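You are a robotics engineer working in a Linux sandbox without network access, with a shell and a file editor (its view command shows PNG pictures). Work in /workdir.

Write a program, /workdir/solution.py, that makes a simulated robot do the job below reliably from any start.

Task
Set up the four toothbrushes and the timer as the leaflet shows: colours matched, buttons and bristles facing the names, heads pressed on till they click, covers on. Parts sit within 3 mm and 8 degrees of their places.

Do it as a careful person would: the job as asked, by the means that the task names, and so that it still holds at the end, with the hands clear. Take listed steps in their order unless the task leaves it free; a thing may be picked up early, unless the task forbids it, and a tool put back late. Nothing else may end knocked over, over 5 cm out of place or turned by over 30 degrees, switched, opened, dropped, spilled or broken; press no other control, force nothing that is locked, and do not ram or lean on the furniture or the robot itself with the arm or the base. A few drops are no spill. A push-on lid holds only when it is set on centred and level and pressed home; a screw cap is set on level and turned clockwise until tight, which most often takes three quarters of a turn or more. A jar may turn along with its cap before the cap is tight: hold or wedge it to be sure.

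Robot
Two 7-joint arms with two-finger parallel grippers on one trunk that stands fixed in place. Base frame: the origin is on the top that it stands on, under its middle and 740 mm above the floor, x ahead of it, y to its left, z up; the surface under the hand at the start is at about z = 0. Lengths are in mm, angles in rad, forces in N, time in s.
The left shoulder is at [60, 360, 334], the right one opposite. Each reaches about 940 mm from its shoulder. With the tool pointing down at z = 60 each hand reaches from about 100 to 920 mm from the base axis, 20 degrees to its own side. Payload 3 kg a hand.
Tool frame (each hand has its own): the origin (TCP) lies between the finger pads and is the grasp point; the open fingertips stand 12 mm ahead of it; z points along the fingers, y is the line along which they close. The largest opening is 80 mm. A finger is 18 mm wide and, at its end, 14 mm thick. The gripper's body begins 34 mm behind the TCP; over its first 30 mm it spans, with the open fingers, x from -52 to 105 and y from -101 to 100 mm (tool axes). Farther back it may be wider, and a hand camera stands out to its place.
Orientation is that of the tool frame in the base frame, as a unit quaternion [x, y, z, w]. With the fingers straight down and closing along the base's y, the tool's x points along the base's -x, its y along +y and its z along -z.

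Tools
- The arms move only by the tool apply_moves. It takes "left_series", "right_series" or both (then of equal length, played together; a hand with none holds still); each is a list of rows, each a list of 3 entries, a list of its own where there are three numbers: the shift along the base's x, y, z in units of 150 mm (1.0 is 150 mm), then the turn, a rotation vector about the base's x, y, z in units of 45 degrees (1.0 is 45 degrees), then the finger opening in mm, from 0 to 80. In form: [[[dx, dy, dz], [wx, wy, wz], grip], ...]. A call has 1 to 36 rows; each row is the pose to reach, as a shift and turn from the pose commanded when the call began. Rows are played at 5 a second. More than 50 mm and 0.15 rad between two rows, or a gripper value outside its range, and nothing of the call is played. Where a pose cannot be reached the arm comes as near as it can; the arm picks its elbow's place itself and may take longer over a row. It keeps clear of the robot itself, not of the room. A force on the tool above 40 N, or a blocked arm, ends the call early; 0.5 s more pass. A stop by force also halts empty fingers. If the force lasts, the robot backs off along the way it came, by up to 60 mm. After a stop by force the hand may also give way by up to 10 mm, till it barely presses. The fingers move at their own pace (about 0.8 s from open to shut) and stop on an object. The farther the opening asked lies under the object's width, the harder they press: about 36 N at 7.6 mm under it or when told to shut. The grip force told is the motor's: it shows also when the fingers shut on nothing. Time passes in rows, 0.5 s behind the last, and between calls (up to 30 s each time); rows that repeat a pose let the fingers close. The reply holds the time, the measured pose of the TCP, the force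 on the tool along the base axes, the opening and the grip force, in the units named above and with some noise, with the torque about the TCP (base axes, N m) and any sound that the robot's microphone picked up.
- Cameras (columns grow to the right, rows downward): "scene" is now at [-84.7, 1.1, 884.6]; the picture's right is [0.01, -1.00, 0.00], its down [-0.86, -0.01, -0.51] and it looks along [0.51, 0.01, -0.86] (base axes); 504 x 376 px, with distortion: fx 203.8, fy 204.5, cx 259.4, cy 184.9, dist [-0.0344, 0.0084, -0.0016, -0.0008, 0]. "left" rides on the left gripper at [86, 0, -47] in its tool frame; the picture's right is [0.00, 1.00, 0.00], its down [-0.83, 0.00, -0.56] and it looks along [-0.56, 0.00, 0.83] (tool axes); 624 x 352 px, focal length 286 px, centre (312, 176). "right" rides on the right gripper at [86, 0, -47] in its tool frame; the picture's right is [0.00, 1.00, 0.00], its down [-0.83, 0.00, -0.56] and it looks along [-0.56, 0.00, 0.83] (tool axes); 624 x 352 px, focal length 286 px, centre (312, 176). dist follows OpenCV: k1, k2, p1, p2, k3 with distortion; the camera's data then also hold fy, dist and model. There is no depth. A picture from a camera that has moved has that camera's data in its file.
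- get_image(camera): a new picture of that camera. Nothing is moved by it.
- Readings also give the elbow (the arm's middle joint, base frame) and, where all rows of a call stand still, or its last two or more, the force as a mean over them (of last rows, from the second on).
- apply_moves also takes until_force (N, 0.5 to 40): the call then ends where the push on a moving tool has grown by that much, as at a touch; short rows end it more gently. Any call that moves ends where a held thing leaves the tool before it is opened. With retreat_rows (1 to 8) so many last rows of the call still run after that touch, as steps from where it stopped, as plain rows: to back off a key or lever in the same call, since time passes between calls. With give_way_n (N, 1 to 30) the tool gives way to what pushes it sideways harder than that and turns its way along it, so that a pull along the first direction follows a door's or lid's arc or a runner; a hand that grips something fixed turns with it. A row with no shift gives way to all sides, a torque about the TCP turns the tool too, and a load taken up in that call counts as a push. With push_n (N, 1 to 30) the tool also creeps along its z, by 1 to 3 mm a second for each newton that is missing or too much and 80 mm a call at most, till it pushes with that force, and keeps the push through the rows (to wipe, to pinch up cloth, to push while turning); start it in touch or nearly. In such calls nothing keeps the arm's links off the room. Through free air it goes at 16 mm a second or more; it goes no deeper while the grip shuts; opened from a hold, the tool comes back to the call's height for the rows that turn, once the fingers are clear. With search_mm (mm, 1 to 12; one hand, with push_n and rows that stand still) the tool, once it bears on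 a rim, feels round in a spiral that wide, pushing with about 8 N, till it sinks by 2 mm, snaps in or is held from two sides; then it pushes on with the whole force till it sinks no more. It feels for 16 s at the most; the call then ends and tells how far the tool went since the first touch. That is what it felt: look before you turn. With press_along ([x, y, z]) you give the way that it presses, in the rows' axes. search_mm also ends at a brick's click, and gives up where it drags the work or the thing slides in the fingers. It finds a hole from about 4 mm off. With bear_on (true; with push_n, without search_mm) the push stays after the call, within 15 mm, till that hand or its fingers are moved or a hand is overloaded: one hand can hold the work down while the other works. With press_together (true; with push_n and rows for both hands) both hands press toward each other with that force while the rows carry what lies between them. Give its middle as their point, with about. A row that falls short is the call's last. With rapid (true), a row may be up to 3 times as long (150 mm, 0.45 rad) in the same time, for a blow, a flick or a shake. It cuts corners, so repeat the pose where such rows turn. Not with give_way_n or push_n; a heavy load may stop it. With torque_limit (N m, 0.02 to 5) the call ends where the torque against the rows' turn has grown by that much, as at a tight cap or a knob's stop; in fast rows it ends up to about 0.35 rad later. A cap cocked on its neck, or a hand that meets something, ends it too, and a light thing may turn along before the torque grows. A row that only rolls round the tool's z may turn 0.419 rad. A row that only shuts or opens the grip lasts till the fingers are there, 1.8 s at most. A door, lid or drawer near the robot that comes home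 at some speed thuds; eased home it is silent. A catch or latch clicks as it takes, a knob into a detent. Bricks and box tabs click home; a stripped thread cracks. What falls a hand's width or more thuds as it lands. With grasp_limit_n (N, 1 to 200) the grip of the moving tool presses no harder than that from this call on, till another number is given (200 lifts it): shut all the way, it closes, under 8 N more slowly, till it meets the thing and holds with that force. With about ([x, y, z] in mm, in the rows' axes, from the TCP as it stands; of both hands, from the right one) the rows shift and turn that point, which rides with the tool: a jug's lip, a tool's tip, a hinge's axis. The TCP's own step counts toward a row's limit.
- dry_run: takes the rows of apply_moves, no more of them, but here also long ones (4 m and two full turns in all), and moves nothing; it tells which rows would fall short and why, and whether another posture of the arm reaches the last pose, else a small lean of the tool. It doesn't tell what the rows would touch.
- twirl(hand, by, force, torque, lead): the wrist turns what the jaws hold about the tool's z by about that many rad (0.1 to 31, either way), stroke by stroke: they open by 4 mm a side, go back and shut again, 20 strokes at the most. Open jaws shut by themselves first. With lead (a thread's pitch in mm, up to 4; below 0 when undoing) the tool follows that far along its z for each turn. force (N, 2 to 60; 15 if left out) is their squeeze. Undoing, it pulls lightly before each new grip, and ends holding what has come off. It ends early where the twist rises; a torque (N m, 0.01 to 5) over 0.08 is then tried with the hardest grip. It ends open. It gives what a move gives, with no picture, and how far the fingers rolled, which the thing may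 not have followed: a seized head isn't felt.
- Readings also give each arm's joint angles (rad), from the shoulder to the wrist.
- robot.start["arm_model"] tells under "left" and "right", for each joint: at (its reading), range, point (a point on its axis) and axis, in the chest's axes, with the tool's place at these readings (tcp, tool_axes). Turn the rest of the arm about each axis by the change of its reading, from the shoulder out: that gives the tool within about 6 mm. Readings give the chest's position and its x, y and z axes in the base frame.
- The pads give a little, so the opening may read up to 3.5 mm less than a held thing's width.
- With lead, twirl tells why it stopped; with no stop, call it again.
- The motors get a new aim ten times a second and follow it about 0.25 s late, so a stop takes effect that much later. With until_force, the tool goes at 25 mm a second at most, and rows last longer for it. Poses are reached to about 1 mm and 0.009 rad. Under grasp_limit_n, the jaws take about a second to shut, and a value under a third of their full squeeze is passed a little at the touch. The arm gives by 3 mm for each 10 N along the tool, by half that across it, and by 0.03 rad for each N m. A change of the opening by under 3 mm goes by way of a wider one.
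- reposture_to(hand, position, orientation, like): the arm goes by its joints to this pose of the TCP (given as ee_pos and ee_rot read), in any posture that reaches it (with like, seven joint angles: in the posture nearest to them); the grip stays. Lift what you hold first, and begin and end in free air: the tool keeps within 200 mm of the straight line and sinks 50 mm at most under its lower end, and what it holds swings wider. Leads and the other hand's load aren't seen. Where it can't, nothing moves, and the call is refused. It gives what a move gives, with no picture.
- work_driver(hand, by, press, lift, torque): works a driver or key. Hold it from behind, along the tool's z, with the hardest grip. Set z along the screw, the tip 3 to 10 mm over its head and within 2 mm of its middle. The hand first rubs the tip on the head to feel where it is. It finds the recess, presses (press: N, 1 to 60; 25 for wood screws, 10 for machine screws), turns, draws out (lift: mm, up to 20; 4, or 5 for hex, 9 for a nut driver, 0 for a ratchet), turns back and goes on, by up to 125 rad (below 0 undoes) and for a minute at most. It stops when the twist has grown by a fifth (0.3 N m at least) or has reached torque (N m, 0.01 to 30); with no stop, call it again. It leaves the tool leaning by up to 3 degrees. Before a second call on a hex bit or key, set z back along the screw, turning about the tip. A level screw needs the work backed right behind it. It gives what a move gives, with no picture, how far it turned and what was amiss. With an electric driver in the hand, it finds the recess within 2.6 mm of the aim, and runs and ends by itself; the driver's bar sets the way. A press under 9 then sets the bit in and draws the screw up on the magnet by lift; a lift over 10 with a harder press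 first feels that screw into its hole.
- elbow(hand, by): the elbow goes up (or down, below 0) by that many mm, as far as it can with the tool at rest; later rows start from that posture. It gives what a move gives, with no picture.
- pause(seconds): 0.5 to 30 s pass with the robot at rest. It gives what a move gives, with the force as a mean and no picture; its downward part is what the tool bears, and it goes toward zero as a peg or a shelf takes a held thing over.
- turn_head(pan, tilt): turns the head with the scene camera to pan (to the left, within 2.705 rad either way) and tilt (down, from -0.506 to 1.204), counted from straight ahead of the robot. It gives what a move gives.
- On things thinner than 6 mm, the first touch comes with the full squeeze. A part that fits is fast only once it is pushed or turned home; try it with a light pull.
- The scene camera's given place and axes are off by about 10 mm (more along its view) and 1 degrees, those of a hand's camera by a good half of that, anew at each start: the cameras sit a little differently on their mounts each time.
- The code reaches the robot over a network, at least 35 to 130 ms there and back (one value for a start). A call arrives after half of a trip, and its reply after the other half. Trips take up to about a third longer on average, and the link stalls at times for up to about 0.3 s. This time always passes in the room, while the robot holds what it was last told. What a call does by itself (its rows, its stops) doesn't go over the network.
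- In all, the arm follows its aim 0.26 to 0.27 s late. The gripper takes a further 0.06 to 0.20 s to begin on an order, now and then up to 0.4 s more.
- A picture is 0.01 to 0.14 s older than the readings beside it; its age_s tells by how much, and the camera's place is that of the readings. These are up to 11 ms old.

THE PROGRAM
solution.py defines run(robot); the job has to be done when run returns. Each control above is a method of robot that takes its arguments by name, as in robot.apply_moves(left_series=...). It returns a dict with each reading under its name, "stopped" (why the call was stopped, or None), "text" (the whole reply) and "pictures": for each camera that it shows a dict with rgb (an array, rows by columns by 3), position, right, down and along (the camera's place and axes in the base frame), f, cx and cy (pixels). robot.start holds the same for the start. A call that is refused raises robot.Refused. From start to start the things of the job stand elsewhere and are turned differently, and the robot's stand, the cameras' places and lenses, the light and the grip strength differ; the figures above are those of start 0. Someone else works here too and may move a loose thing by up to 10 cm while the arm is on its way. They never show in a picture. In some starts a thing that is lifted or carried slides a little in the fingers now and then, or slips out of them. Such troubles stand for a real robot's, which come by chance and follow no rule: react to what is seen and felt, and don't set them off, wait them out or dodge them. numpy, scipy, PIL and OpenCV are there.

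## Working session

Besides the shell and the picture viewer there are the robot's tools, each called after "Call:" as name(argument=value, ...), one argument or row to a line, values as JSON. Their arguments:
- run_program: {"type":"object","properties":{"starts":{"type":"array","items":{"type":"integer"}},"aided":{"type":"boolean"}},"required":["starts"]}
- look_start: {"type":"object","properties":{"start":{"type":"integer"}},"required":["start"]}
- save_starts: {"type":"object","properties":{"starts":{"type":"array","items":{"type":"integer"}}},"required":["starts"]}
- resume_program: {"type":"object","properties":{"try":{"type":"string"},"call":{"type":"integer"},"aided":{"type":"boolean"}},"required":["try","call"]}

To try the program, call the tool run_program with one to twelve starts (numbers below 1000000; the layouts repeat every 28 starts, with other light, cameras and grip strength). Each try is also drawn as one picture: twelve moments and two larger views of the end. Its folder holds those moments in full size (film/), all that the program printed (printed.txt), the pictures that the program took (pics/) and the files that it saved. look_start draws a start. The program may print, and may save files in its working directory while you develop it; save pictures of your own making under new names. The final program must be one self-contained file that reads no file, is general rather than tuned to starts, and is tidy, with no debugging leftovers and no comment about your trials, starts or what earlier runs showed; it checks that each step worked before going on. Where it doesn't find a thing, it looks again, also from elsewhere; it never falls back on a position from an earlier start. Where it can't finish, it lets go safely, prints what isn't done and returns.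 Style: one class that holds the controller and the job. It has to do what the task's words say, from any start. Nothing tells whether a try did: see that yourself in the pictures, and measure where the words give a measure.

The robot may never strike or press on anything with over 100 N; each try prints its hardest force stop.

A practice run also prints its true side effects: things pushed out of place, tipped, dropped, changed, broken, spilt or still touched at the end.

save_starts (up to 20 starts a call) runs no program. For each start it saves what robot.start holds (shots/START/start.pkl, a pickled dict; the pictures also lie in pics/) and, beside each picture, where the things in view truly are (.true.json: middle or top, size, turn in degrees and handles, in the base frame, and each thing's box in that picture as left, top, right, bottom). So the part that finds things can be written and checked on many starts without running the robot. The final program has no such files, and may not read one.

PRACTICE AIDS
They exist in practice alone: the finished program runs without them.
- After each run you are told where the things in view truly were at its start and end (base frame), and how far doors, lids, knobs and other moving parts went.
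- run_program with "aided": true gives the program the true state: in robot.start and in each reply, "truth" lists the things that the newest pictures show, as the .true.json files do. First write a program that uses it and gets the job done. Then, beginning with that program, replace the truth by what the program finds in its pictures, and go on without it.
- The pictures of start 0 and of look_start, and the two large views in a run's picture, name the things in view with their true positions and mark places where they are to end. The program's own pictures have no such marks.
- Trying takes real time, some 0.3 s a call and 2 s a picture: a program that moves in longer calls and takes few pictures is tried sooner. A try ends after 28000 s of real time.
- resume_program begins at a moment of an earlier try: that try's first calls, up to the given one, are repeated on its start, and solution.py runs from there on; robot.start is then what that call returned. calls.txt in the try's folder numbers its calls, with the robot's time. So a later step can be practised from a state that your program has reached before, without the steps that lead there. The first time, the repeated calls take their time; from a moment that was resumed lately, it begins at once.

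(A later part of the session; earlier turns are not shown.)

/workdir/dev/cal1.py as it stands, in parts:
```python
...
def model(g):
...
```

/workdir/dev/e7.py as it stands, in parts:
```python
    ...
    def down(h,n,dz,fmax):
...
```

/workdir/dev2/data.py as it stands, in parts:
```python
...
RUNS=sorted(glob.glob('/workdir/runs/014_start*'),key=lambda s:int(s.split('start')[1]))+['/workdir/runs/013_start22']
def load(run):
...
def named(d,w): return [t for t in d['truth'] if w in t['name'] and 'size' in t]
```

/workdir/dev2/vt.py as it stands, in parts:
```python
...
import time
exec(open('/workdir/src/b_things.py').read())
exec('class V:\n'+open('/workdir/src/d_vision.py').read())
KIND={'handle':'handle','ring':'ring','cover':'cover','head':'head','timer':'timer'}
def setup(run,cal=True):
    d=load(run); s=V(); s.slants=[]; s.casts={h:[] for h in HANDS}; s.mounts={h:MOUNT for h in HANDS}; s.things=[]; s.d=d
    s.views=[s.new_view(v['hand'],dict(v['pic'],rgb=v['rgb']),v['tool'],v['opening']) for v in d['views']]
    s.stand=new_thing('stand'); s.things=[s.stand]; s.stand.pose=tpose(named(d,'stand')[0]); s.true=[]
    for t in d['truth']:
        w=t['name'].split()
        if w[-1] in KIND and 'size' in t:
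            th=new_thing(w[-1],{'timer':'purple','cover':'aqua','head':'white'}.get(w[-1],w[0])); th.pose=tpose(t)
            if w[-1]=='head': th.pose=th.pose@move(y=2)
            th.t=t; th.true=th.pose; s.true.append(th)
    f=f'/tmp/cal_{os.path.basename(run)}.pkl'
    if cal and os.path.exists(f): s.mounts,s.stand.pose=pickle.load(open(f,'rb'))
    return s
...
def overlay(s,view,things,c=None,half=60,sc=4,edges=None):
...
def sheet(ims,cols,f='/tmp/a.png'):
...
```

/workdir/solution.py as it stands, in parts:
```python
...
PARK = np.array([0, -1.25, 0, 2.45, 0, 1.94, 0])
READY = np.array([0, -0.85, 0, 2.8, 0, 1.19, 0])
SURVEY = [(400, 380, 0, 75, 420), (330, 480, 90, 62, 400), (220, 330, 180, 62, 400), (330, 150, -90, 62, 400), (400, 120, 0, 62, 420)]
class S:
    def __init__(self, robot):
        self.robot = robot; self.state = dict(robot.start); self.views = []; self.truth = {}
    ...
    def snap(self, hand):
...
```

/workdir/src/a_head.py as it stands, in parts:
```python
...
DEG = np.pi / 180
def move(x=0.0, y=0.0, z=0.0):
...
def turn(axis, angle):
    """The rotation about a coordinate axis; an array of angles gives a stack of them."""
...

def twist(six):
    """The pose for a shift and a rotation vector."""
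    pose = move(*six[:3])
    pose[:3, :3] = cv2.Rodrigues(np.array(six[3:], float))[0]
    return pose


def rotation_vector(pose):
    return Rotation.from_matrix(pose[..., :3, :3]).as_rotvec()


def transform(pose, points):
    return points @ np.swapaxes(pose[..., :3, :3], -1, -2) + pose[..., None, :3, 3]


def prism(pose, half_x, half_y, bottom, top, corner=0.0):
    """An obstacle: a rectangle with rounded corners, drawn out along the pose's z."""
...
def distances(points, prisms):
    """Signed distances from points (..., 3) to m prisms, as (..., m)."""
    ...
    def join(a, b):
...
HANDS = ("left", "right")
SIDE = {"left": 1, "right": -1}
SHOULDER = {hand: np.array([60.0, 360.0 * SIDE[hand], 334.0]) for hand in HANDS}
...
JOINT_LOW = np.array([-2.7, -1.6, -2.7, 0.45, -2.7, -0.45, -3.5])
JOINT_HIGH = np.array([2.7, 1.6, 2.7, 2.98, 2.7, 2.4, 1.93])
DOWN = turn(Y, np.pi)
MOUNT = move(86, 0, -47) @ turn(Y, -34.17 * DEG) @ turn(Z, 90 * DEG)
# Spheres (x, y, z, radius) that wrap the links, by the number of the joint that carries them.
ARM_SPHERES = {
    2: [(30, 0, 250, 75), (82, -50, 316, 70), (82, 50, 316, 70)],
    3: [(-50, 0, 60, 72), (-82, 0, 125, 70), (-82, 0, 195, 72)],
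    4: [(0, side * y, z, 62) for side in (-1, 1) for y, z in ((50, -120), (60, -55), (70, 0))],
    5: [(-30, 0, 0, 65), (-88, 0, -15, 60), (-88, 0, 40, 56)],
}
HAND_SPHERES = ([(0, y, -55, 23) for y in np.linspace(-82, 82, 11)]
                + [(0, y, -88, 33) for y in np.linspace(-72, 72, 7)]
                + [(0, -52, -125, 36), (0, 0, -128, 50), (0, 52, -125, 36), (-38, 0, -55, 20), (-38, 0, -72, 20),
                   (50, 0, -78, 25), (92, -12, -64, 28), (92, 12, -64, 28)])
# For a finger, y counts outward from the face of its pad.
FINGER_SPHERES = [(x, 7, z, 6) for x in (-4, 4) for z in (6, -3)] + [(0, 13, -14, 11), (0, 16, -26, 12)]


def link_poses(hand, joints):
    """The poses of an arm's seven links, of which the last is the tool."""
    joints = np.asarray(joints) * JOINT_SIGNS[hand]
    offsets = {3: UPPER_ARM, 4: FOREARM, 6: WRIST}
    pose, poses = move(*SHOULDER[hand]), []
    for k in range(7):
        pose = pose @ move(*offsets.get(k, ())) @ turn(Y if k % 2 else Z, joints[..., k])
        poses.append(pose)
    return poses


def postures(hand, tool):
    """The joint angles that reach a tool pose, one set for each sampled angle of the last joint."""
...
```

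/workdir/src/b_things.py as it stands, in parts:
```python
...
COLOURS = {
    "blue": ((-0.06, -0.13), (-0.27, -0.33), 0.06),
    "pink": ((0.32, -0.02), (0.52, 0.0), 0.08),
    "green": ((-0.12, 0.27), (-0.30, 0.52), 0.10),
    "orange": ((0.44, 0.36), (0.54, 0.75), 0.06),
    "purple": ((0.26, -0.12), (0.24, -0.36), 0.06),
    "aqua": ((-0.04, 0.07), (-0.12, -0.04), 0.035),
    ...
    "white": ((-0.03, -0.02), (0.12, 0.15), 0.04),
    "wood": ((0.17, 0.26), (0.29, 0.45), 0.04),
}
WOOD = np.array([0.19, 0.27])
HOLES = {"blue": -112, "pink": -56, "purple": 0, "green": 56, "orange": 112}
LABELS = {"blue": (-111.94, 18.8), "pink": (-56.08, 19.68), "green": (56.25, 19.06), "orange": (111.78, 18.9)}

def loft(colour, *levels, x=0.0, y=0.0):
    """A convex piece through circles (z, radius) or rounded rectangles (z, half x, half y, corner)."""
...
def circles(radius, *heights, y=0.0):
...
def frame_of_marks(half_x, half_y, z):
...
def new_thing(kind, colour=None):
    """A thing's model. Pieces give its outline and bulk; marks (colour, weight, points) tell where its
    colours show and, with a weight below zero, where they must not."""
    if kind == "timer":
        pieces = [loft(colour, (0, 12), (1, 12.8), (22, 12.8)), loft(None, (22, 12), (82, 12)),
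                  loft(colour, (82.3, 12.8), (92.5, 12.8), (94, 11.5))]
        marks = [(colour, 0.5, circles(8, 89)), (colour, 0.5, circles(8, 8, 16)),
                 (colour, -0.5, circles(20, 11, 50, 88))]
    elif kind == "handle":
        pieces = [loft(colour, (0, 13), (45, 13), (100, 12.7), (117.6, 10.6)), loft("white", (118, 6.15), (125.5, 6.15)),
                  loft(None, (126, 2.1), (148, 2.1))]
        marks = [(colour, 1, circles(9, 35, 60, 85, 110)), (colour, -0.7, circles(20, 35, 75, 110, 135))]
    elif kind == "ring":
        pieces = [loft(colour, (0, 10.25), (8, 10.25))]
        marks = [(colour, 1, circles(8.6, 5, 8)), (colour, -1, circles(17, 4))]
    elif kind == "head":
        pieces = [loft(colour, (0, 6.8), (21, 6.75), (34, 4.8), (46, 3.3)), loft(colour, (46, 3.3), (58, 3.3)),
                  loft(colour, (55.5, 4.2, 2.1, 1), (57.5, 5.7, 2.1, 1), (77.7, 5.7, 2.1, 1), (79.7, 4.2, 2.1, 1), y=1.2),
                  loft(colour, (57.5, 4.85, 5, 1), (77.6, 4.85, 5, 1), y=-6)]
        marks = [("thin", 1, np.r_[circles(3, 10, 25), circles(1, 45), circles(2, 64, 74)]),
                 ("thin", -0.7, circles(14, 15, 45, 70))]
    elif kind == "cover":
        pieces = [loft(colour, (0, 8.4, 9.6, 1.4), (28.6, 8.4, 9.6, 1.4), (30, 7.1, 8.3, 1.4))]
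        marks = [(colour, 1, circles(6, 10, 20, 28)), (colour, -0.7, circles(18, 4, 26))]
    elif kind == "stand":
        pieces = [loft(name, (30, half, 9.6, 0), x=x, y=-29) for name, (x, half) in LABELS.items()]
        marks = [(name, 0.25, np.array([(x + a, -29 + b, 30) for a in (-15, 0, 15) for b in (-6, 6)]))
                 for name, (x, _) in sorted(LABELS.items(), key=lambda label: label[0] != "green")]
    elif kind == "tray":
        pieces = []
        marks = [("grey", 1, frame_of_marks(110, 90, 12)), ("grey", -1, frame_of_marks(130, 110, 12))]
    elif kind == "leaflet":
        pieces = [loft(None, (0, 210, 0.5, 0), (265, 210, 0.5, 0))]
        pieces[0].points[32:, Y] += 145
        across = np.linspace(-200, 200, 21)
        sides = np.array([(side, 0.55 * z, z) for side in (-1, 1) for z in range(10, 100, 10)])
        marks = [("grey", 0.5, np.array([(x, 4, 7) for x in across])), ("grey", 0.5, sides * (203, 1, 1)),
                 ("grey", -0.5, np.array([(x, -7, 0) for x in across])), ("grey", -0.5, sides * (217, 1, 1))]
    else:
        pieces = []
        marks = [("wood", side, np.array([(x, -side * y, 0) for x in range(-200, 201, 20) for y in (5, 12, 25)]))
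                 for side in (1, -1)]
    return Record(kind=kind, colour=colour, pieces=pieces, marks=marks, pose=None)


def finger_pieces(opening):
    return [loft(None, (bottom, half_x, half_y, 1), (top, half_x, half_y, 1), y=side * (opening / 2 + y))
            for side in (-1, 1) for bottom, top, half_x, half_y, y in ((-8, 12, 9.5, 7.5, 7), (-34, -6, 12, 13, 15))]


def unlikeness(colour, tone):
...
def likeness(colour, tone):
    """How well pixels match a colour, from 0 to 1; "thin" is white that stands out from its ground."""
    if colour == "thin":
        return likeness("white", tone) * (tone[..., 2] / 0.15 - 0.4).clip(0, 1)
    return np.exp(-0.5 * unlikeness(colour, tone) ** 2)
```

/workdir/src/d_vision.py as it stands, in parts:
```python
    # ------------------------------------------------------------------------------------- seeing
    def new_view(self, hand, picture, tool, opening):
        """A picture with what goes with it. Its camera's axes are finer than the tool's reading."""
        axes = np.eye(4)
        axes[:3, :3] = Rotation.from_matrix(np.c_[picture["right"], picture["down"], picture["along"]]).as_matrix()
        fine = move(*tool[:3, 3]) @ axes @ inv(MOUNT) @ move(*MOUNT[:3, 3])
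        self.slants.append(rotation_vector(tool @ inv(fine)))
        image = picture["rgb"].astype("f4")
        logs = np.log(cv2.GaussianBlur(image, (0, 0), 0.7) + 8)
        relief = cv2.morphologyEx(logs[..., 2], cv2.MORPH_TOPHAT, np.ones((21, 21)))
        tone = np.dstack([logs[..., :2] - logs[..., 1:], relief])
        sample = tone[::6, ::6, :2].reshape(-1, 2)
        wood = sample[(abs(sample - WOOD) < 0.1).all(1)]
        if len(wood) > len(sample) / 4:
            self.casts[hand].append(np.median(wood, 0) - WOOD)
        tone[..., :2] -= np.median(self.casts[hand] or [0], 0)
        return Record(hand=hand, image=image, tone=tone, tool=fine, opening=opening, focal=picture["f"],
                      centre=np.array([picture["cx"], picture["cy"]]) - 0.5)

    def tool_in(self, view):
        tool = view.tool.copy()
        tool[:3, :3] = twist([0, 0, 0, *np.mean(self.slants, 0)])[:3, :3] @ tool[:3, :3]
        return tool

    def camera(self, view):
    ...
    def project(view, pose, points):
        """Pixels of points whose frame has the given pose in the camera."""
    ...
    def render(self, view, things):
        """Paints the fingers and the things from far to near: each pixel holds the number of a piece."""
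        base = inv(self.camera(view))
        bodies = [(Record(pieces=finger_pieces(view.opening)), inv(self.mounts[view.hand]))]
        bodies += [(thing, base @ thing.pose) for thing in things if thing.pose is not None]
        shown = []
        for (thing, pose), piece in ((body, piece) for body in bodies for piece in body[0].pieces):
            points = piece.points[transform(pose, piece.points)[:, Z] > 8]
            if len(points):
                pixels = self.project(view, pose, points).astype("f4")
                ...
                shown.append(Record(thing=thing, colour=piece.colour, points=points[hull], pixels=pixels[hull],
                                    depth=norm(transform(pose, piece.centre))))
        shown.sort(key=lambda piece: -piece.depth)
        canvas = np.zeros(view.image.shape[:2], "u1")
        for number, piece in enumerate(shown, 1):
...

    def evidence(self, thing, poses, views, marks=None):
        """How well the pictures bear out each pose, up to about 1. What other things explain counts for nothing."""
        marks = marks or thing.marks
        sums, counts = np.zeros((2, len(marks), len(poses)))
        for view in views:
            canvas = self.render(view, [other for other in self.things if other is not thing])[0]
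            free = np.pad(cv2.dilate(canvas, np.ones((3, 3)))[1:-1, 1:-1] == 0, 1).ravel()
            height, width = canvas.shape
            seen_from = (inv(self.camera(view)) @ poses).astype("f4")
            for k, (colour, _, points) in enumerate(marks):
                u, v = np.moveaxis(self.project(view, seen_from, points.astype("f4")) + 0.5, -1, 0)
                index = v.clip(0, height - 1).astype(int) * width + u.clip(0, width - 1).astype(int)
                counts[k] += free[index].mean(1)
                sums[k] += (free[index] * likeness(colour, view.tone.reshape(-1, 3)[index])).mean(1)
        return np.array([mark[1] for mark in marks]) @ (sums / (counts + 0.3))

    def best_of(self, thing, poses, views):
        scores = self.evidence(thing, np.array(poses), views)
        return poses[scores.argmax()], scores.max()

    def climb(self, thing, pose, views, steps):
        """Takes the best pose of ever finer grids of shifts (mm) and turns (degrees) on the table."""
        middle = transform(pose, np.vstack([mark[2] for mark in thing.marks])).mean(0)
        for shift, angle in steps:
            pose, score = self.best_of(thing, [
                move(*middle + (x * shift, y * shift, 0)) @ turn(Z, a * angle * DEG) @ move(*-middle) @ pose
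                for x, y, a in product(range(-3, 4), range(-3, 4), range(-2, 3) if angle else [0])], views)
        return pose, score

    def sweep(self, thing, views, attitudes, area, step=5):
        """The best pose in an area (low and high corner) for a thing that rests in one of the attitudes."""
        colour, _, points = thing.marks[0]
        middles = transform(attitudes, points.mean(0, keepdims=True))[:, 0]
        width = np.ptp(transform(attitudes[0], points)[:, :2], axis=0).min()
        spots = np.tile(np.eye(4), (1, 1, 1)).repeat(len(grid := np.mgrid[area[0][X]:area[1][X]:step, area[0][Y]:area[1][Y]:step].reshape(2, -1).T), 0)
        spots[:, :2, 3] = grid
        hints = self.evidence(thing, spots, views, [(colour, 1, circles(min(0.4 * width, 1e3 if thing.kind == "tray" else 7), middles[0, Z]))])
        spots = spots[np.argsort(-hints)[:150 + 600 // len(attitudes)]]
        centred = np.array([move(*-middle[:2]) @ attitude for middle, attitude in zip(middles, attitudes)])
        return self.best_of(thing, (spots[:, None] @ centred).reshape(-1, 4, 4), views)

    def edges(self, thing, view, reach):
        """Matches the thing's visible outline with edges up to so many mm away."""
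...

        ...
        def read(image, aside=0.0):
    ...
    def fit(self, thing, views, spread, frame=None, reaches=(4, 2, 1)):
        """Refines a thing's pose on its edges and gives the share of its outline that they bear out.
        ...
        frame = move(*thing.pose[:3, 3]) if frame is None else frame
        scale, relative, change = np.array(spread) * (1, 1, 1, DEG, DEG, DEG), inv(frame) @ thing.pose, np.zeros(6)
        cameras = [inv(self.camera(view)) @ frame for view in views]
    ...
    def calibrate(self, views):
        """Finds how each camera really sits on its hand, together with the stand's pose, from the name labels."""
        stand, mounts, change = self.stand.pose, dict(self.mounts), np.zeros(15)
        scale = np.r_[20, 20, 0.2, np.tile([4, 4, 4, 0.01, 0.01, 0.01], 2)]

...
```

```bash
cd /workdir; python3 - <<'E'
import re
p='src/b_things.py'; s=open(p).read()
s=s.replace('''    "wood": ((0.17, 0.26), (0.29, 0.45), 0.04),
''','')
s=s.replace('''marks = [(colour, 1, circles(9, 35, 60, 85, 110)), (colour, -0.7, circles(20, 35, 75, 110, 135))]''',
'''marks = [(colour, 1.3, circles(9, 30, 60, 95, 110)), (colour, -1.5, circles(21, 35, 75, 110, 135))]''')
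s=s.replace('''        marks = [(name, 0.25, np.array([(x + a, -29 + b, 30) for a in (-15, 0, 15) for b in (-6, 6)]))
                 for name, (x, _) in sorted(LABELS.items(), key=lambda label: label[0] != "green")]
''','''        marks = [(name, 0.35, np.array([(x + a, -29 + b, 30) for a in (-15, 0, 15) for b in (-6, 6)]))
                 for name, (x, _) in sorted(LABELS.items(), key=lambda label: label[0] != "green")]
        marks += [("white", 0.25, frame_of_marks(140, 44, 30))]
''')
s=s.replace('''        pieces = []
        marks = [("grey", 1, frame_of_marks(110, 90, 12))''','''        pieces = [loft("grey", (0, 120, 100, 10), (20, 120, 100, 10))]
        marks = [("grey", 1, frame_of_marks(110, 90, 12))''')
s=s.replace('''marks = [("wood", side, np.array([(x, -side * y, 0) for x in range(-200, 201, 20) for y in (5, 12, 25)]))''',
'''marks = [("warm", side, np.array([(x, -side * y, 0) for x in range(-160, 161, 16) for y in (4, 10, 18)]))''')
s=s.replace('''    """How well pixels match a colour, from 0 to 1; "thin" is white that stands out from its ground."""
''','''    """How well pixels match a colour; "thin" is white that stands out, "warm" tells wood from wall."""
    if colour == "warm":
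        return tone[..., 1].clip(0.12, 0.42) * 8
''')
open(p,'w').write(s)
p='src/d_vision.py'; s=open(p).read()
a=s.index('    def evidence('); b=s.index('    def edges(')
s=s[:a]+'''    def evidence(self, thing, poses, views, marks=None):
        """How well the pictures bear out each pose, up to about 1. What other things explain counts for nothing."""
        marks = marks or thing.marks
        places = [transform(np.asarray(poses), points).reshape(-1, 3).astype("f4") for _, _, points in marks]
        sums, counts = np.zeros((2, len(marks), len(poses)))
        for view in views:
            canvas = self.render(view, [other for other in self.things if other is not thing and other.kind != "tray"])[0]
            free = np.pad(cv2.dilate(canvas, np.ones((3, 3)))[1:-1, 1:-1] == 0, 1).ravel()
            height, width = canvas.shape
            for k, (colour, _, _) in enumerate(marks):
                if colour not in view.likeness:
                    view.likeness[colour] = likeness(colour, view.tone).ravel().astype("f2")
                u, v = self.project(view, inv(self.camera(view)).astype("f4"), places[k]).T + 0.5
                index = (v.clip(0, height - 1).astype(int) * width + u.clip(0, width - 1).astype(int)).reshape(len(poses), -1)
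                counts[k] += free[index].mean(1)
                sums[k] += (free[index] * view.likeness[colour][index]).mean(1, dtype="f4")
        return np.array([mark[1] for mark in marks]) @ (sums / (counts + 0.3))

    def best_of(self, thing, poses, views):
        scores = self.evidence(thing, poses, views)
        return poses[scores.argmax()], scores.max()

    def climb(self, thing, pose, views, spread):
        """Improves a pose by trying ever nearer ones; the spread is for shifts (mm) and turns (degrees)."""
        middle = np.vstack([mark[2] for mark in thing.marks]).mean(0, keepdims=True)
        for share in (1, 0.7, 0.4):
            centre = move(*transform(pose, middle)[0])
            changes = self.random.normal(size=(300, 6)) * per_radian(spread) * share
            changes[0] = 0
            scores = self.evidence(thing, centre @ twist(changes) @ inv(centre) @ pose, views)
            pose = centre @ twist(changes[scores.argsort()[-8:]].mean(0)) @ inv(centre) @ pose
        return pose, scores.max()

    def sweep(self, thing, views, attitudes, area, step=5):
        """The best pose in an area (low and high corner) for a thing that rests in one of the attitudes."""
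        colour, _, points = thing.marks[0]
        middles = transform(attitudes, points).mean(1)
        grid = np.mgrid[area[0][X]:area[1][X]:step, area[0][Y]:area[1][Y]:step, 0:1].reshape(3, -1).T
        spots = twist(np.c_[grid, 0 * grid])
        patch = circles(100 if thing.kind == "tray" else 3 if thing.kind == "head" else 7, middles[0, Z])
        hints = self.evidence(thing, spots, views, [(colour, 1, patch)])
        centred = np.array([move(*-middle[:2]) @ attitude for middle, attitude in zip(middles, attitudes)])
        return self.best_of(thing, (spots[hints.argsort()[-300:], None] @ centred).reshape(-1, 4, 4), views)

'''+s[b:]
s=s.replace('''tone=tone, tool=fine, opening=opening, focal=picture["f"],
                      centre=np.array([picture["cx"], picture["cy"]]) - 0.5)''','''tone=tone, likeness={}, tool=fine, opening=opening,
                      focal=float(picture["f"]), centre=np.array([picture["cx"], picture["cy"]], "f4") - 0.5)''')
s=s.replace("depth=norm(transform(pose, piece.centre))))","depth=norm(transform(pose, piece.centre))))")
s=s.replace("shown.sort(key=lambda piece: -piece.depth)",'shown.sort(key=lambda piece: (piece.colour != "grey", -piece.depth))')
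s=s.replace("np.array(spread) * (1, 1, 1, DEG, DEG, DEG), inv(frame)","per_radian(spread), inv(frame)")
s=s.replace("np.tile([4, 4, 4, 0.01, 0.01, 0.01], 2)","np.tile([4, 4, 7, 0.01, 0.01, 0.01], 2)")
open(p,'w').write(s)
p='src/a_head.py'; s=open(p).read()
a=s.index('def twist('); b=s.index('def rotation_vector')
s=s[:a]+'''def twist(six):
    """The pose for a shift and a rotation vector; rows of them give a stack."""
    six = np.array(six, float)
    pose = np.tile(np.eye(4), six.shape[:-1] + (1, 1))
    pose[..., :3, 3], pose[..., :3, :3] = six[..., :3], Rotation.from_rotvec(six[..., 3:]).as_matrix()
    return pose


def per_radian(spread):
    """Three shifts and three turns, with the turns changed from degrees to radians."""
    return np.array(spread) * (1, 1, 1, DEG, DEG, DEG)


'''+s[b:]
open(p,'w').write(s)
p='dev2/vt.py'; s=open(p).read()
s=s.replace("s.things=[]; s.d=d","s.things=[]; s.d=d; s.random=np.random.default_rng(0)")
open(p,'w').write(s)
E
cat > dev2/t3.py <<'E'
from vt import *
def yaws(step,span=360): return turn(Z,np.arange(0,span,step)*DEG)
DESK=((60,-700),(680,700))
f=lambda a:' '.join('%.0f'%x for x in a)
for run in RUNS[int(sys.argv[1])::2]:
    s=setup(run); cal=s.mounts; T=s.stand.pose; s.mounts={h:MOUNT for h in HANDS}; s.stand.pose=None; t=time.time()
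    vs=s.views[:5]+s.views[9:14]
    p,sc=s.sweep(s.stand,vs,yaws(4),((60,-400),(560,400)),7); p,sc=s.climb(s.stand,p,vs,(4,4,0,0,0,2)); out=['%d stand %.2f [%s]'%(s.d['n'],sc,f(six(inv(T)@p)[[0,1,5]]))]
    s.stand.pose=T
    lf=new_thing('leaflet'); p,sc=s.best_of(lf,[move(x,y)@turn(Z,(a-90)*DEG) for x,y,a in product(range(380,620,7),range(-200,201,20),range(-15,16,3))],vs); p,sc=s.climb(lf,p,vs,(4,8,0,0,0,1))
    lf.pose=p; s.things.append(lf); out.append('leaf %.2f'%sc)
    w=new_thing('wall')
    for a,o,rng in ((0,390,range(480,850,5)),(180,-390,range(480,850,5)),(-90,400,range(640,850,5)),(-90,-400,range(640,850,5))):
        p,sc=s.best_of(w,[turn(Z,a*DEG)@move(o,d) for d in rng],vs); out.append('%.2f:%.0f'%(sc,p[int(a!=-90),3]))
    s.mounts=cal; out.append('%.1fs'%(time.time()-t)); t=time.time(); trays=[]
    for k in range(2):
        tr=new_thing('tray'); p,sc=s.sweep(tr,vs,yaws(6,180),((150,-600),(600,-50)) if k else ((150,50),(600,600)),8); tr.pose,sc=s.climb(tr,p,vs,(4,4,0,0,0,2)); s.things.append(tr)
        su=s.fit(tr,vs,(8,8,0,0,0,4),reaches=(10,6,3,2)); tt=[x for x in named(s.d,'tray') if norm(np.subtract(x['centre'][:2],tr.pose[:2,3]))<30]
        out.append('tray %.2f %.2f [%s]'%(sc,su,f([*(tr.pose[:2,3]-tt[0]['centre'][:2]),(six(tr.pose)[5]-tt[0]['yaw']+90)%180-90]) if tt else f(six(tr.pose)[[0,1,5]]))); trays.append(tr)
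    print(*out,'%.1fs'%(time.time()-t)); t=time.time(); out=[]
    cols=('blue','pink','green','orange')
    for kind,c in [('handle',c) for c in cols]+[('timer','purple')]+[('ring',c) for c in cols]+[('cover','aqua')]*5+[('head','white')]*5:
        th=new_thing(kind,c); ar=DESK if kind!='head' else (trays[1].pose[:2,3]-(25,110),trays[1].pose[:2,3]+(25,110))
        p,sc=s.sweep(th,vs,move(z=10 if kind=='ring' else 3)[None],ar,4 if kind!='head' else 2); p,sc=s.climb(th,p,vs,(2,2,0,0,0,0))
        e=min([norm((x.pose-p)[:2,3]) for x in s.true if x.kind==kind and x.colour==c]+[999]); out.append('%s%.0f/%.0f'%(kind[:2] if kind!=(out and k0) else '',sc*100,e)); k0=kind
        if e<10 or sc>.4: th.pose=p; s.things.append(th)
    print('  ',*out,'%.1fs'%(time.time()-t))
E
cd dev2; (python3 t3.py 0 > /tmp/o0 2>&1 & python3 t3.py 1 > /tmp/o1 2>&1; wait); cat /tmp/o0 /tmp/o1
```

```text
1 stand 0.75 [4 -0 -1] leaf 0.81 0.63:575 0.68:-720 0.54:685 0.69:835 8.1s tray 0.80 0.24 [312 235 93] tray 0.77 0.27 [319 -396 90] 3.1s
   ha67/2 61/3 63/1 56/2 ti39/33 ri77/1 62/2 71/3 47/1 co76/2 74/4 73/1 72/1 31/597 he61/56 58/2 41/4 41/4 38/10 22.2s
6 stand 0.52 [3 -2 -3] leaf 0.67 0.88:630 0.59:-690 0.72:830 0.66:830 10.9s tray 0.72 0.29 [0 2 -0] tray 0.81 0.32 [0 -3 0] 4.3s
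   ha65/2 57/3 65/3 57/2 ti34/915 ri73/2 61/0 66/2 50/0 co78/0 73/1 70/0 66/3 29/576 he66/2 59/2 47/3 46/6 37/4 28.0s
12 stand 0.66 [-5 -8 -0] leaf 0.73 0.75:680 0.78:-625 0.89:835 0.71:835 10.9s tray 0.70 0.26 [1 3 0] tray 0.78 0.21 [1 -6 -0] 4.0s
   ha62/2 62/4 65/1 59/3 ti57/4 ri85/2 76/1 80/2 24/1 co75/1 72/1 72/3 66/2 20/523 he60/0 51/6 53/4 47/1 45/2 20.7s
19 stand 0.60 [5 6 1] leaf 0.83 0.74:570 0.78:-710 0.75:725 0.71:830 7.0s tray 0.75 0.30 [1 0 -0] tray 0.74 0.25 [2 -2 0] 5.4s
   ha62/0 49/3 60/3 52/2 ti46/5 ri84/0 69/1 78/1 49/1 co72/2 73/1 71/1 70/1 36/210 he67/1 62/2 60/3 55/4 49/6 23.4s
26 stand 0.59 [-6 -7 1] leaf 0.65 0.65:785 0.62:-515 0.70:835 0.90:735 8.7s tray 0.73 0.30 [1 1 0] tray 0.84 0.30 [1 -0 0] 5.1s
   ha70/1 58/5 50/3 72/4 ti57/4 ri88/1 80/2 78/1 78/1 co76/0 75/4 74/1 73/1 24/529 he47/1 45/3 41/2 43/3 43/8 29.2s
22 stand 0.58 [-0 4 1] leaf 0.70 0.79:660 0.86:-620 0.45:835 0.70:830 5.9s tray 0.70 0.27 [-2 3 0] tray 0.79 0.28 [-1 -1 -1] 2.6s
   ha66/1 70/1 71/3 72/1 ti62/4 ri81/1 59/2 78/2 21/2 co75/1 73/1 70/2 70/1 25/397 he48/3 45/4 46/3 44/2 34/14 17.3s
3 stand 0.63 [3 -0 1] leaf 0.65 0.71:570 0.40:-740 0.64:835 0.68:835 8.3s tray 0.78 0.26 [1 -0 -0] tray 0.78 0.29 [1 -2 0] 3.3s
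   ha61/2 50/3 63/3 53/1 ti52/3 ri83/1 64/1 75/2 47/1 co75/5 74/0 72/2 70/1 24/189 he68/1 66/2 63/2 47/3 28/14 23.0s
9 stand 0.81 [1 -0 -1] leaf 0.87 0.66:575 0.72:-725 0.51:830 0.68:835 11.0s tray 0.77 0.30 [1 0 0] tray 0.77 0.31 [1 -2 0] 5.1s
   ha65/0 51/3 61/3 54/2 ti48/3 ri85/1 66/1 73/2 51/2 co76/1 75/4 73/1 73/3 33/319 he73/2 67/2 63/2 48/3 50/6 27.9s
16 stand 0.83 [-4 2 -0] leaf 0.84 0.78:675 0.76:-625 0.70:830 0.61:830 10.4s tray 0.68 0.29 [353 343 86] tray 0.82 0.28 [372 -296 90] 3.6s
   ha69/3 62/2 66/2 60/1 ti55/2 ri86/2 66/2 80/1 24/2 co72/1 72/1 69/1 66/0 34/6 he54/112 49/55 46/0 50/9 44/6 20.1s
23 stand 0.70 [-5 5 -1] leaf 0.78 0.68:775 0.65:-520 0.77:830 0.79:735 8.1s tray 0.69 0.30 [358 433 92] tray 0.81 0.24 [356 -184 89] 5.1s
   ha72/2 61/5 53/3 68/3 ti66/3 ri91/0 84/2 83/2 79/1 co71/1 70/1 68/0 69/2 21/410 he51/115 51/4 47/2 46/106 42/57 22.9s
58 stand 0.95 [-1 -4 -1] leaf 0.86 0.76:570 0.79:-730 0.63:830 0.78:825 10.6s tray 0.72 0.29 [364 246 85] tray 0.78 0.27 [356 -387 90] 4.8s
   ha60/2 51/4 61/2 51/2 ti60/3 ri85/1 68/2 82/1 50/2 co74/2 69/1 71/1 66/2 21/245 he69/2 66/1 58/3 46/4 51/7 27.4s
```

```bash
cd /workdir/dev2; cat > /tmp/v3.py <<'E'
import sys; sys.path.insert(0,'/workdir/dev2')
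from vt import *
ims=[]
for run in RUNS:
    s=setup(run); vs=s.views[:5]+s.views[9:14]; out=[]
    for th in s.true:
        if (th.kind,th.colour) in (('ring','orange'),('timer','purple')):
            if th.kind=='timer' and s.d['n']==1: continue
            for P in ([circles(8.4,8)] if th.kind=='ring' else [circles(6,93),circles(6,10)]):
                val=[]
                for v in vs:
                    px=np.rint(s.project(v,inv(s.camera(v))@th.pose,P)).astype(int); ok=(px>0).all(1)&(px<[623,351]).all(1)
                    if ok.all(): val.append(np.median(v.tone[px[ok,1],px[ok,0],:2],0))
                out.append(th.kind[0]+' '+' '.join('%.0f,%.0f'%tuple(a*100) for a in val[:5]))
            if th.kind=='timer' and s.d['n']==6:
                print(th.t['centre'])
                for v in vs:
                    c=s.project(v,inv(s.camera(v))@th.pose,np.array([[0,0,47.]]))[0]
                    if (c>0).all() and (c<[624,352]).all(): ims.append(overlay(s,v,[th],half=50,sc=2))
    print(s.d['n'],' | '.join(out))
sheet(ims,5)
E
python3 /tmp/v3.py
```

```text
1 r 35,30 35,31 28,17 45,48 36,33
3 r 36,32 33,26 36,30 44,45 35,35 | t 24,-35 22,-18 | t 9,11 14,-4 24,-2
[228.0, -289.0, 47.0]
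6 t 8,-19 13,-24 22,-35 14,-21 25,-35 | t 10,9 9,9 26,-9 12,12 13,-4 | r 32,26 30,23 43,39 44,49
9 t 18,-29 23,-33 23,-24 23,-32 | t 29,-15 13,9 28,-4 13,11 11,8 | r 37,34 32,26 34,25 45,47 36,34
12 t 29,-31 30,-31 29,-10 21,-2 | t 28,-22 19,-1 20,-2 17,13 29,-17 | r 31,21 34,26 33,25 33,22 43,52
16 r 30,22 34,27 33,28 34,21 41,54 | t 26,-36 24,-34 24,-35 25,-33 27,-18 | t 32,-13 27,-17 22,-3 30,-4 20,0
19 t 20,-24 14,-18 22,-28 23,-13 27,-34 | t 11,10 16,-19 14,8 12,9 17,2 | r 34,32 30,24 36,30 44,44 32,25
23 r 46,42 40,41 48,49 40,50 | t 27,-35 27,-34 28,-32 27,-33 27,-34 | t 29,-14 28,-16 22,-0 29,-12 30,-13
26 t 24,-34 25,-35 25,-32 25,-33 25,-32 | t 30,-14 17,-8 24,1 28,-4 27,-0 | r 44,42 42,48 45,46 41,54
58 r 35,32 32,25 33,26 45,48 41,49 | t 26,-14 27,-16 27,-35 | t 19,2 24,-1 28,-24
22 t 25,-19 25,-33 25,-26 | t 10,7 15,-1 27,-5 29,-18 | r 17,11 29,19 31,27 25,13 42,51
```

View /tmp/a.png

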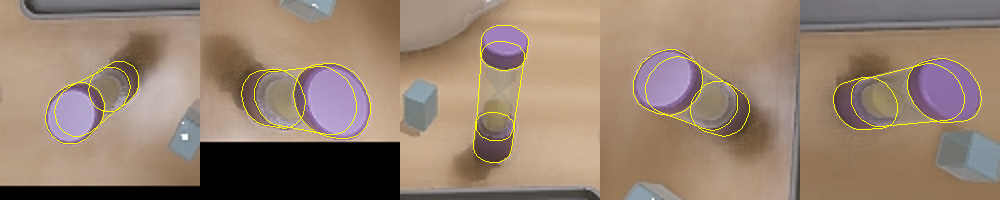

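```bash
cd /workdir/dev2; cat > /tmp/v4.py <<'E'
import sys; sys.path.insert(0,'/workdir/dev2')
from vt import *
ims=[]
for run in RUNS[:2]:
    s=setup(run); s.things+=s.true
    for th in [t for t in s.true if t.kind=='handle'][::3]:
        A,H=np.meshgrid(np.arange(-90,90,1.)*DEG,np.arange(120,10,-.5)); R=np.interp(H,[45,100,117.6],[13,12.7,10.6])
        P=np.dstack([R*np.sin(A),-R*np.cos(A),H]); v=s.views[4]
        px=s.project(v,inv(s.camera(v))@th.pose,P.reshape(-1,3)).reshape(*A.shape,2).astype('f4')
        im=Image.fromarray(cv2.remap(v.image,px,None,cv2.INTER_CUBIC).clip(0,255).astype('u1')); dr=ImageDraw.Draw(im)
        for z in range(20,120,20): dr.text((0,(120-z)*2-5),str(z)); dr.line([20,(120-z)*2,30,(120-z)*2])
        for a in (-60,-30,0,30,60): dr.line([90+a,210,90+a,220])
        ims.append(im)
sheet(ims,4)
E
python3 /tmp/v4.py
```

```text
(no output)
```

View /tmp/a.png

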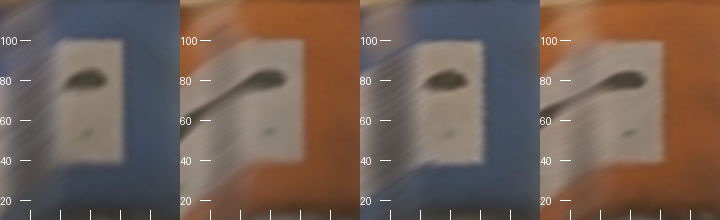

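```bash
cd /workdir; python3 - <<'E'
p='src/a_head.py'; s=open(p).read()
s=s.replace('''DOWN = turn(Y, np.pi)
''','''READY = np.array([0, -0.85, 0, 2.8, 0, 1.19, 0])
PARKED = np.array([0, -1.25, 0, 2.45, 0, 1.94, 0])
DOWN = turn(Y, np.pi)
''')
s=s.replace('''def link_poses(''','''TRUNK = [prism(move(), 55, 55, 0, 100, 55), prism(turn(Y, -6 * DEG), 35, 35, 0, 950, 20), prism(move(-85), 70, 90, 820, 980)]
TRUNK += [prism(move(x + ahead, y), *size) for x, y, _ in SHOULDER.values() for ahead, size in
          ((-40, (115, 100, 0, 150, 50)), (0, (75, 75, 0, 400, 75)), (0, (130, 130, 250, 400, 130)))]


def link_poses(''').replace("(0, 16, -26, 12)]\n\n\nTRUNK","(0, 16, -26, 12)]\nTRUNK")
s=s.replace('''def transform(''','''def yaws(step, span=360):
    return turn(Z, np.arange(0, span, step) * DEG)


def heading(pose):
    return np.arctan2(pose[1, 0], pose[0, 0])


def apart(pose, other):
    """How far two poses are from each other, in mm and in degrees."""
    return norm((pose - other)[:3, 3]), norm(rotation_vector(pose @ inv(other))) / DEG


def transform(''')
open(p,'w').write(s)

p='src/b_things.py'; s=open(p).read()
s=s.replace('"orange": ((0.44, 0.36), (0.54, 0.75), 0.06)','"orange": ((0.34, 0.24), (0.56, 0.75), 0.06)')
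s=s.replace('"purple": ((0.26, -0.12), (0.24, -0.36), 0.06)','"purple": ((0.24, -0.12), (0.22, -0.34), 0.075)')
s=s.replace('return tone[..., 1].clip(0.12, 0.42) * 8','return (tone[..., 1].clip(0.12, 0.42) - 0.23) * 8')
s=s.replace('''[(colour, 0.5, circles(8, 89)), (colour, 0.5, circles(8, 8, 16)),
                 (colour, -0.5, circles(20, 11, 50, 88))]''','''[(colour, 0.7, circles(8, 89)), (colour, 0.5, circles(8, 5, 16)),
                 (colour, -0.7, circles(20, 11, 50, 88)), (colour, -0.1, circles(4, 73))]''')
s=s.replace('''LABELS = {''','''ROW = (-84, -28, 28, 84)
# What stands on the trays: x, y, radius and height of cups, pegs and pins.
HANDLE_TRAY = [(x, 45, 17, 22) for x in ROW] + [(x, -45, 6, 18) for x in ROW]
HEAD_TRAY = [(x, 0, 3, 16) for x in ROW] + [(x, -60, 5, 12) for x in ROW] + [(0, 60, 17, 22)]
LABELS = {''')
s=s.replace('''    """A thing's model. Pieces give its outline and bulk; marks (colour, weight, points) tell where its
    colours show and, with a weight below zero, where they must not."""
''','''    """A thing's model. Pieces give its outline and bulk the room that it takes; marks (colour, weight,
    points) tell where its colours show and, with a weight below zero, where they must not."""
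    bulk = None
''')
s=s.replace('''        marks += [("white", 0.25, frame_of_marks(140, 44, 30))]
''','''        marks += [("white", 0.25, frame_of_marks(140, 44, 30))]
        bulk = [(move(), 145, 50, 0, 30, 18)]
''')
s=s.replace('''frame_of_marks(130, 110, 12))]
''','''frame_of_marks(130, 110, 12))]
        bulk = [(move(), 120, 100, 0, 4)] + [rim for side in (-1, 1) for rim in
                                             ((move(117 * side), 4, 100, 0, 20), (move(y=97 * side), 120, 4, 0, 20))]
''')
s=s.replace('''sides * (217, 1, 1))]
''','''sides * (217, 1, 1))]
        bulk = [(move(y=20) @ turn(X, -np.arctan2(145, 265)), 220, 25, 0, 315), (move(y=165), 220, 40, 0, 270)]
''')
s=s.replace('''                 for side in (1, -1)]
    return Record(kind=kind, colour=colour, pieces=pieces, marks=marks, pose=None)
''','''                 for side in (1, -1)]
        bulk = [(move(y=490), 2000, 500, 0, 2000)]
    bulk = bulk or [(move(*piece.centre[:2]), *piece.size) for piece in pieces]
    return Record(kind=kind, colour=colour, pieces=pieces, marks=marks, bulk=bulk, pose=None, seat=None)


def prisms_of(thing, pose):
    return [prism(pose @ frame, *size) for frame, *size in thing.bulk]
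''')
s+='''

# ------------------------------------------------------------------------------------------ the job
# For each kind of part: its length, the turn (degrees) after which it looks the same, what it sits on,
# its seat's offset and height, the depth over which it slides home and the force that seats it.
# A hold is its point (y, z), its spins about the part's axis, the part's width there and its cost.
ANY_SPIN = range(0, 360, 15)
KINDS = {
    "timer": Record(length=94, period=15, base="stand", offset=0, height=8, depth=22, force=6,
                    holds=[(0, 86, ANY_SPIN, 25, 0)]),
    "handle": Record(length=148, period=360, base="stand", offset=0, height=8, depth=22, force=6,
                     holds=[(0, 119, range(45, 136, 15), 23.5, 0), (0, 119, range(150, 391, 15), 23.5, 3),
                            (0, 100, ANY_SPIN, 25, 5)]),
    "ring": Record(length=8, period=15, base="handle", offset=0, height=126, depth=8, force=4,
                   holds=[(0, 14, ANY_SPIN, 20, 0)]),
    "head": Record(length=80, period=360, base="handle", offset=0, height=134, depth=22, force=22,
                   holds=[(0, 70, (90, 270), 11.5, 0)]),
    "cover": Record(length=30, period=180, base="head", offset=-3, height=186, depth=28, force=5,
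                    holds=[(0, 24, (90, 270), 16.2, 0), (0, 24, (0, 180), 19.2, 0.3)]),
}
HOVER = 110
# Looks at the table (x, y) and at the stand (place along it): azimuth, pitch and distance follow.
SURVEY = [(400, 380, 0, 75, 420), (330, 480, 90, 62, 400), (220, 330, 180, 62, 400), (330, 150, -90, 62, 400),
          (400, 120, 0, 62, 420)]
STAND_LOOKS = [(-50, 70, 72, 260), (0, 0, 45, 270), (60, -90, 62, 250), (0, -170, 56, 270)]


def grasps_of(kind):
    """The ways to hold a part: the tool's pose in the part's frame. Steep ones may stand off its axis."""
    return [Record(pose=move(0, y, z) @ turn(Z, spin * DEG) @ move(np.sign(tilt) * aside) @ turn(Y, tilt * DEG) @ DOWN,
                   width=width, opening=width + 15, cost=cost + aside / 4)
            for y, z, spins, width, cost in KINDS[kind].holds for spin in spins for tilt in range(-90, 91, 15)
            for aside in ((0, 5, 9) if abs(tilt) >= 45 else (0,))]
'''
open(p,'w').write(s)
E
cat > src/c_motion.py <<'E'


class Station:
    """The controller and the job. One hand works at a time while the other arm is parked.

    A step that does not work raises RuntimeError; the job then looks again and carries on."""

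    def __init__(self, robot):
        self.robot, self.state = robot, dict(robot.start)
        self.random = np.random.default_rng(0)
        self.hand, self.grip, self.clicked = None, 80.0, False
        self.load = self.grasp = None
        self.mounts = {hand: MOUNT for hand in HANDS}
        self.casts, self.slants = {hand: [] for hand in HANDS}, []
        self.stand, self.leaflet = new_thing("stand"), new_thing("leaflet")
        self.trays, self.walls = [new_thing("tray") for _ in HANDS], [new_thing("wall") for _ in range(3)]
        for wall, pose in zip(self.walls, (move(y=520), move(y=-520) @ turn(Z, np.pi), move(670) @ turn(Z, -np.pi / 2))):
            wall.pose = pose
        self.parts = [new_thing("timer", "purple")]
        self.parts += [new_thing(kind, colour or name) for kind, colour in
                       (("handle", None), ("ring", None), ("head", "white"), ("cover", "aqua")) for name in LABELS]
        self.things = [self.stand, self.leaflet, *self.walls, *self.trays, *self.parts]

    # ------------------------------------------------------------------------------------- moving
    def call(self, name, **arguments):
        reply = getattr(self.robot, name)(**arguments)
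        self.state.update(reply)
        return reply

    def joints(self, hand):
        return np.array(self.state[hand + "_joint angles"])

    def opening(self):
        return self.state[self.hand + "_opening"]

    def tool(self):
        pose = move(*self.state[self.hand + "_ee_pos"])
        pose[:3, :3] = Rotation.from_quat(self.state[self.hand + "_ee_rot"]).as_matrix()
        return pose

    def play(self, poses, **options):
        """Moves the hand through the poses and tells whether nothing stopped it."""
        for first in range(0, len(poses), 20):
            here = self.tool()
            rows = [[((pose - here)[:3, 3] / 150).tolist(), (rotation_vector(pose @ inv(here)) / (45 * DEG)).tolist(),
                     float(self.grip)] for pose in poses[first:first + 20]]
            reply = self.call("apply_moves", **{self.hand + "_series": rows}, **options)
            self.clicked |= any(word in str(reply.get("heard")) for word in ("snap", "click"))
            if self.load and self.opening() < self.grasp.width / 2:
                self.load.pose, self.load = None, None
                raise RuntimeError("a part slipped out of the fingers")
            if reply["stopped"]:
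                return False
        return True

    def glide(self, goal, step=25, **options):
        """Moves the hand in a straight line and tells whether nothing stopped it."""
        here = self.tool()
        change = np.r_[(goal - here)[:3, 3], rotation_vector(goal @ inv(here))]
        count = 1 + int(max(norm(change[:3]) / step, norm(change[3:]) / 0.1))
        shares = np.arange(1, count + 1)[:, None] / count
        return self.play(move(*here[:3, 3]) @ twist(shares * change) @ move(*-here[:3, 3]) @ here, **options)

    def settle(self, goal, tolerance=0.3):
        """Brings the hand to a pose through free air, correcting until it is there."""
        for _ in range(4):
            if not self.glide(goal):
                break
            shift, angle = apart(self.tool(), goal)
            if shift < tolerance and angle < tolerance:
                break
        if max(apart(self.tool(), goal)) > tolerance + 2:
            raise RuntimeError("the hand did not get to its place")

    def set_grip(self, opening):
        self.grip = opening
        self.play([self.tool()])

    def swing(self, joints):
        """Changes between the ready and the parked posture, high above everything."""
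        pose = link_poses(self.hand, joints)[-1]
        self.call("reposture_to", hand=self.hand, position=pose[:3, 3].tolist(), like=joints.tolist(),
                  orientation=Rotation.from_matrix(pose[:3, :3]).as_quat().tolist())

    def use(self, hand):
        """Parks the arm at work and brings out the given one, if any."""
        if hand == self.hand:
            return
        if self.hand:
            self.travel(READY)
            self.swing(PARKED)
        self.hand = hand
        if hand:
            self.swing(READY)

    # ----------------------------------------------------------------------------------- planning
    def obstacles(self, hand, leave_out=None, blanket=False, idle=None):
        """The room, the robot's other parts and the things. The blanket covers what may stand unseen."""
        links = link_poses(HANDS[hand == "left"], PARKED if idle is None else idle)
        found = TRUNK + [prism(move(), 2000, 2000, -100, 0), prism(move(950), 500, 2000, 630, 2000),
                         prism(links[2] @ move(45), 110, 120, 0, 390, 70), prism(links[3] @ move(-60), 95, 130, -60, 450, 70),
                         prism(links[5] @ move(-60), 90, 70, -70, 100, 40), prism(links[6] @ move(30), 90, 108, -140, 14, 30)]
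        for thing in self.things:
            if thing.pose is not None and thing is not leave_out and thing is not self.load:
                found += prisms_of(thing, thing.pose)
        if blanket:
            unseen = any(part.pose is None for part in self.parts if part.kind == "handle")
            found += [prism(move(), 2000, 2000, 0, 160 if unseen else 100), prism(move(900), 250, 2000, 0, 160)]
        if self.leaflet.pose is None:
            found += [prism(move(930), 480, 400, 0, 270)]
        return np.array(found)

    def gaps(self, hand, joints, opening, obstacles, laden=False):
        """The clearance to each obstacle, for each of the postures."""
        spheres = HAND_SPHERES + [(x, side * (y + opening / 2), z, radius)
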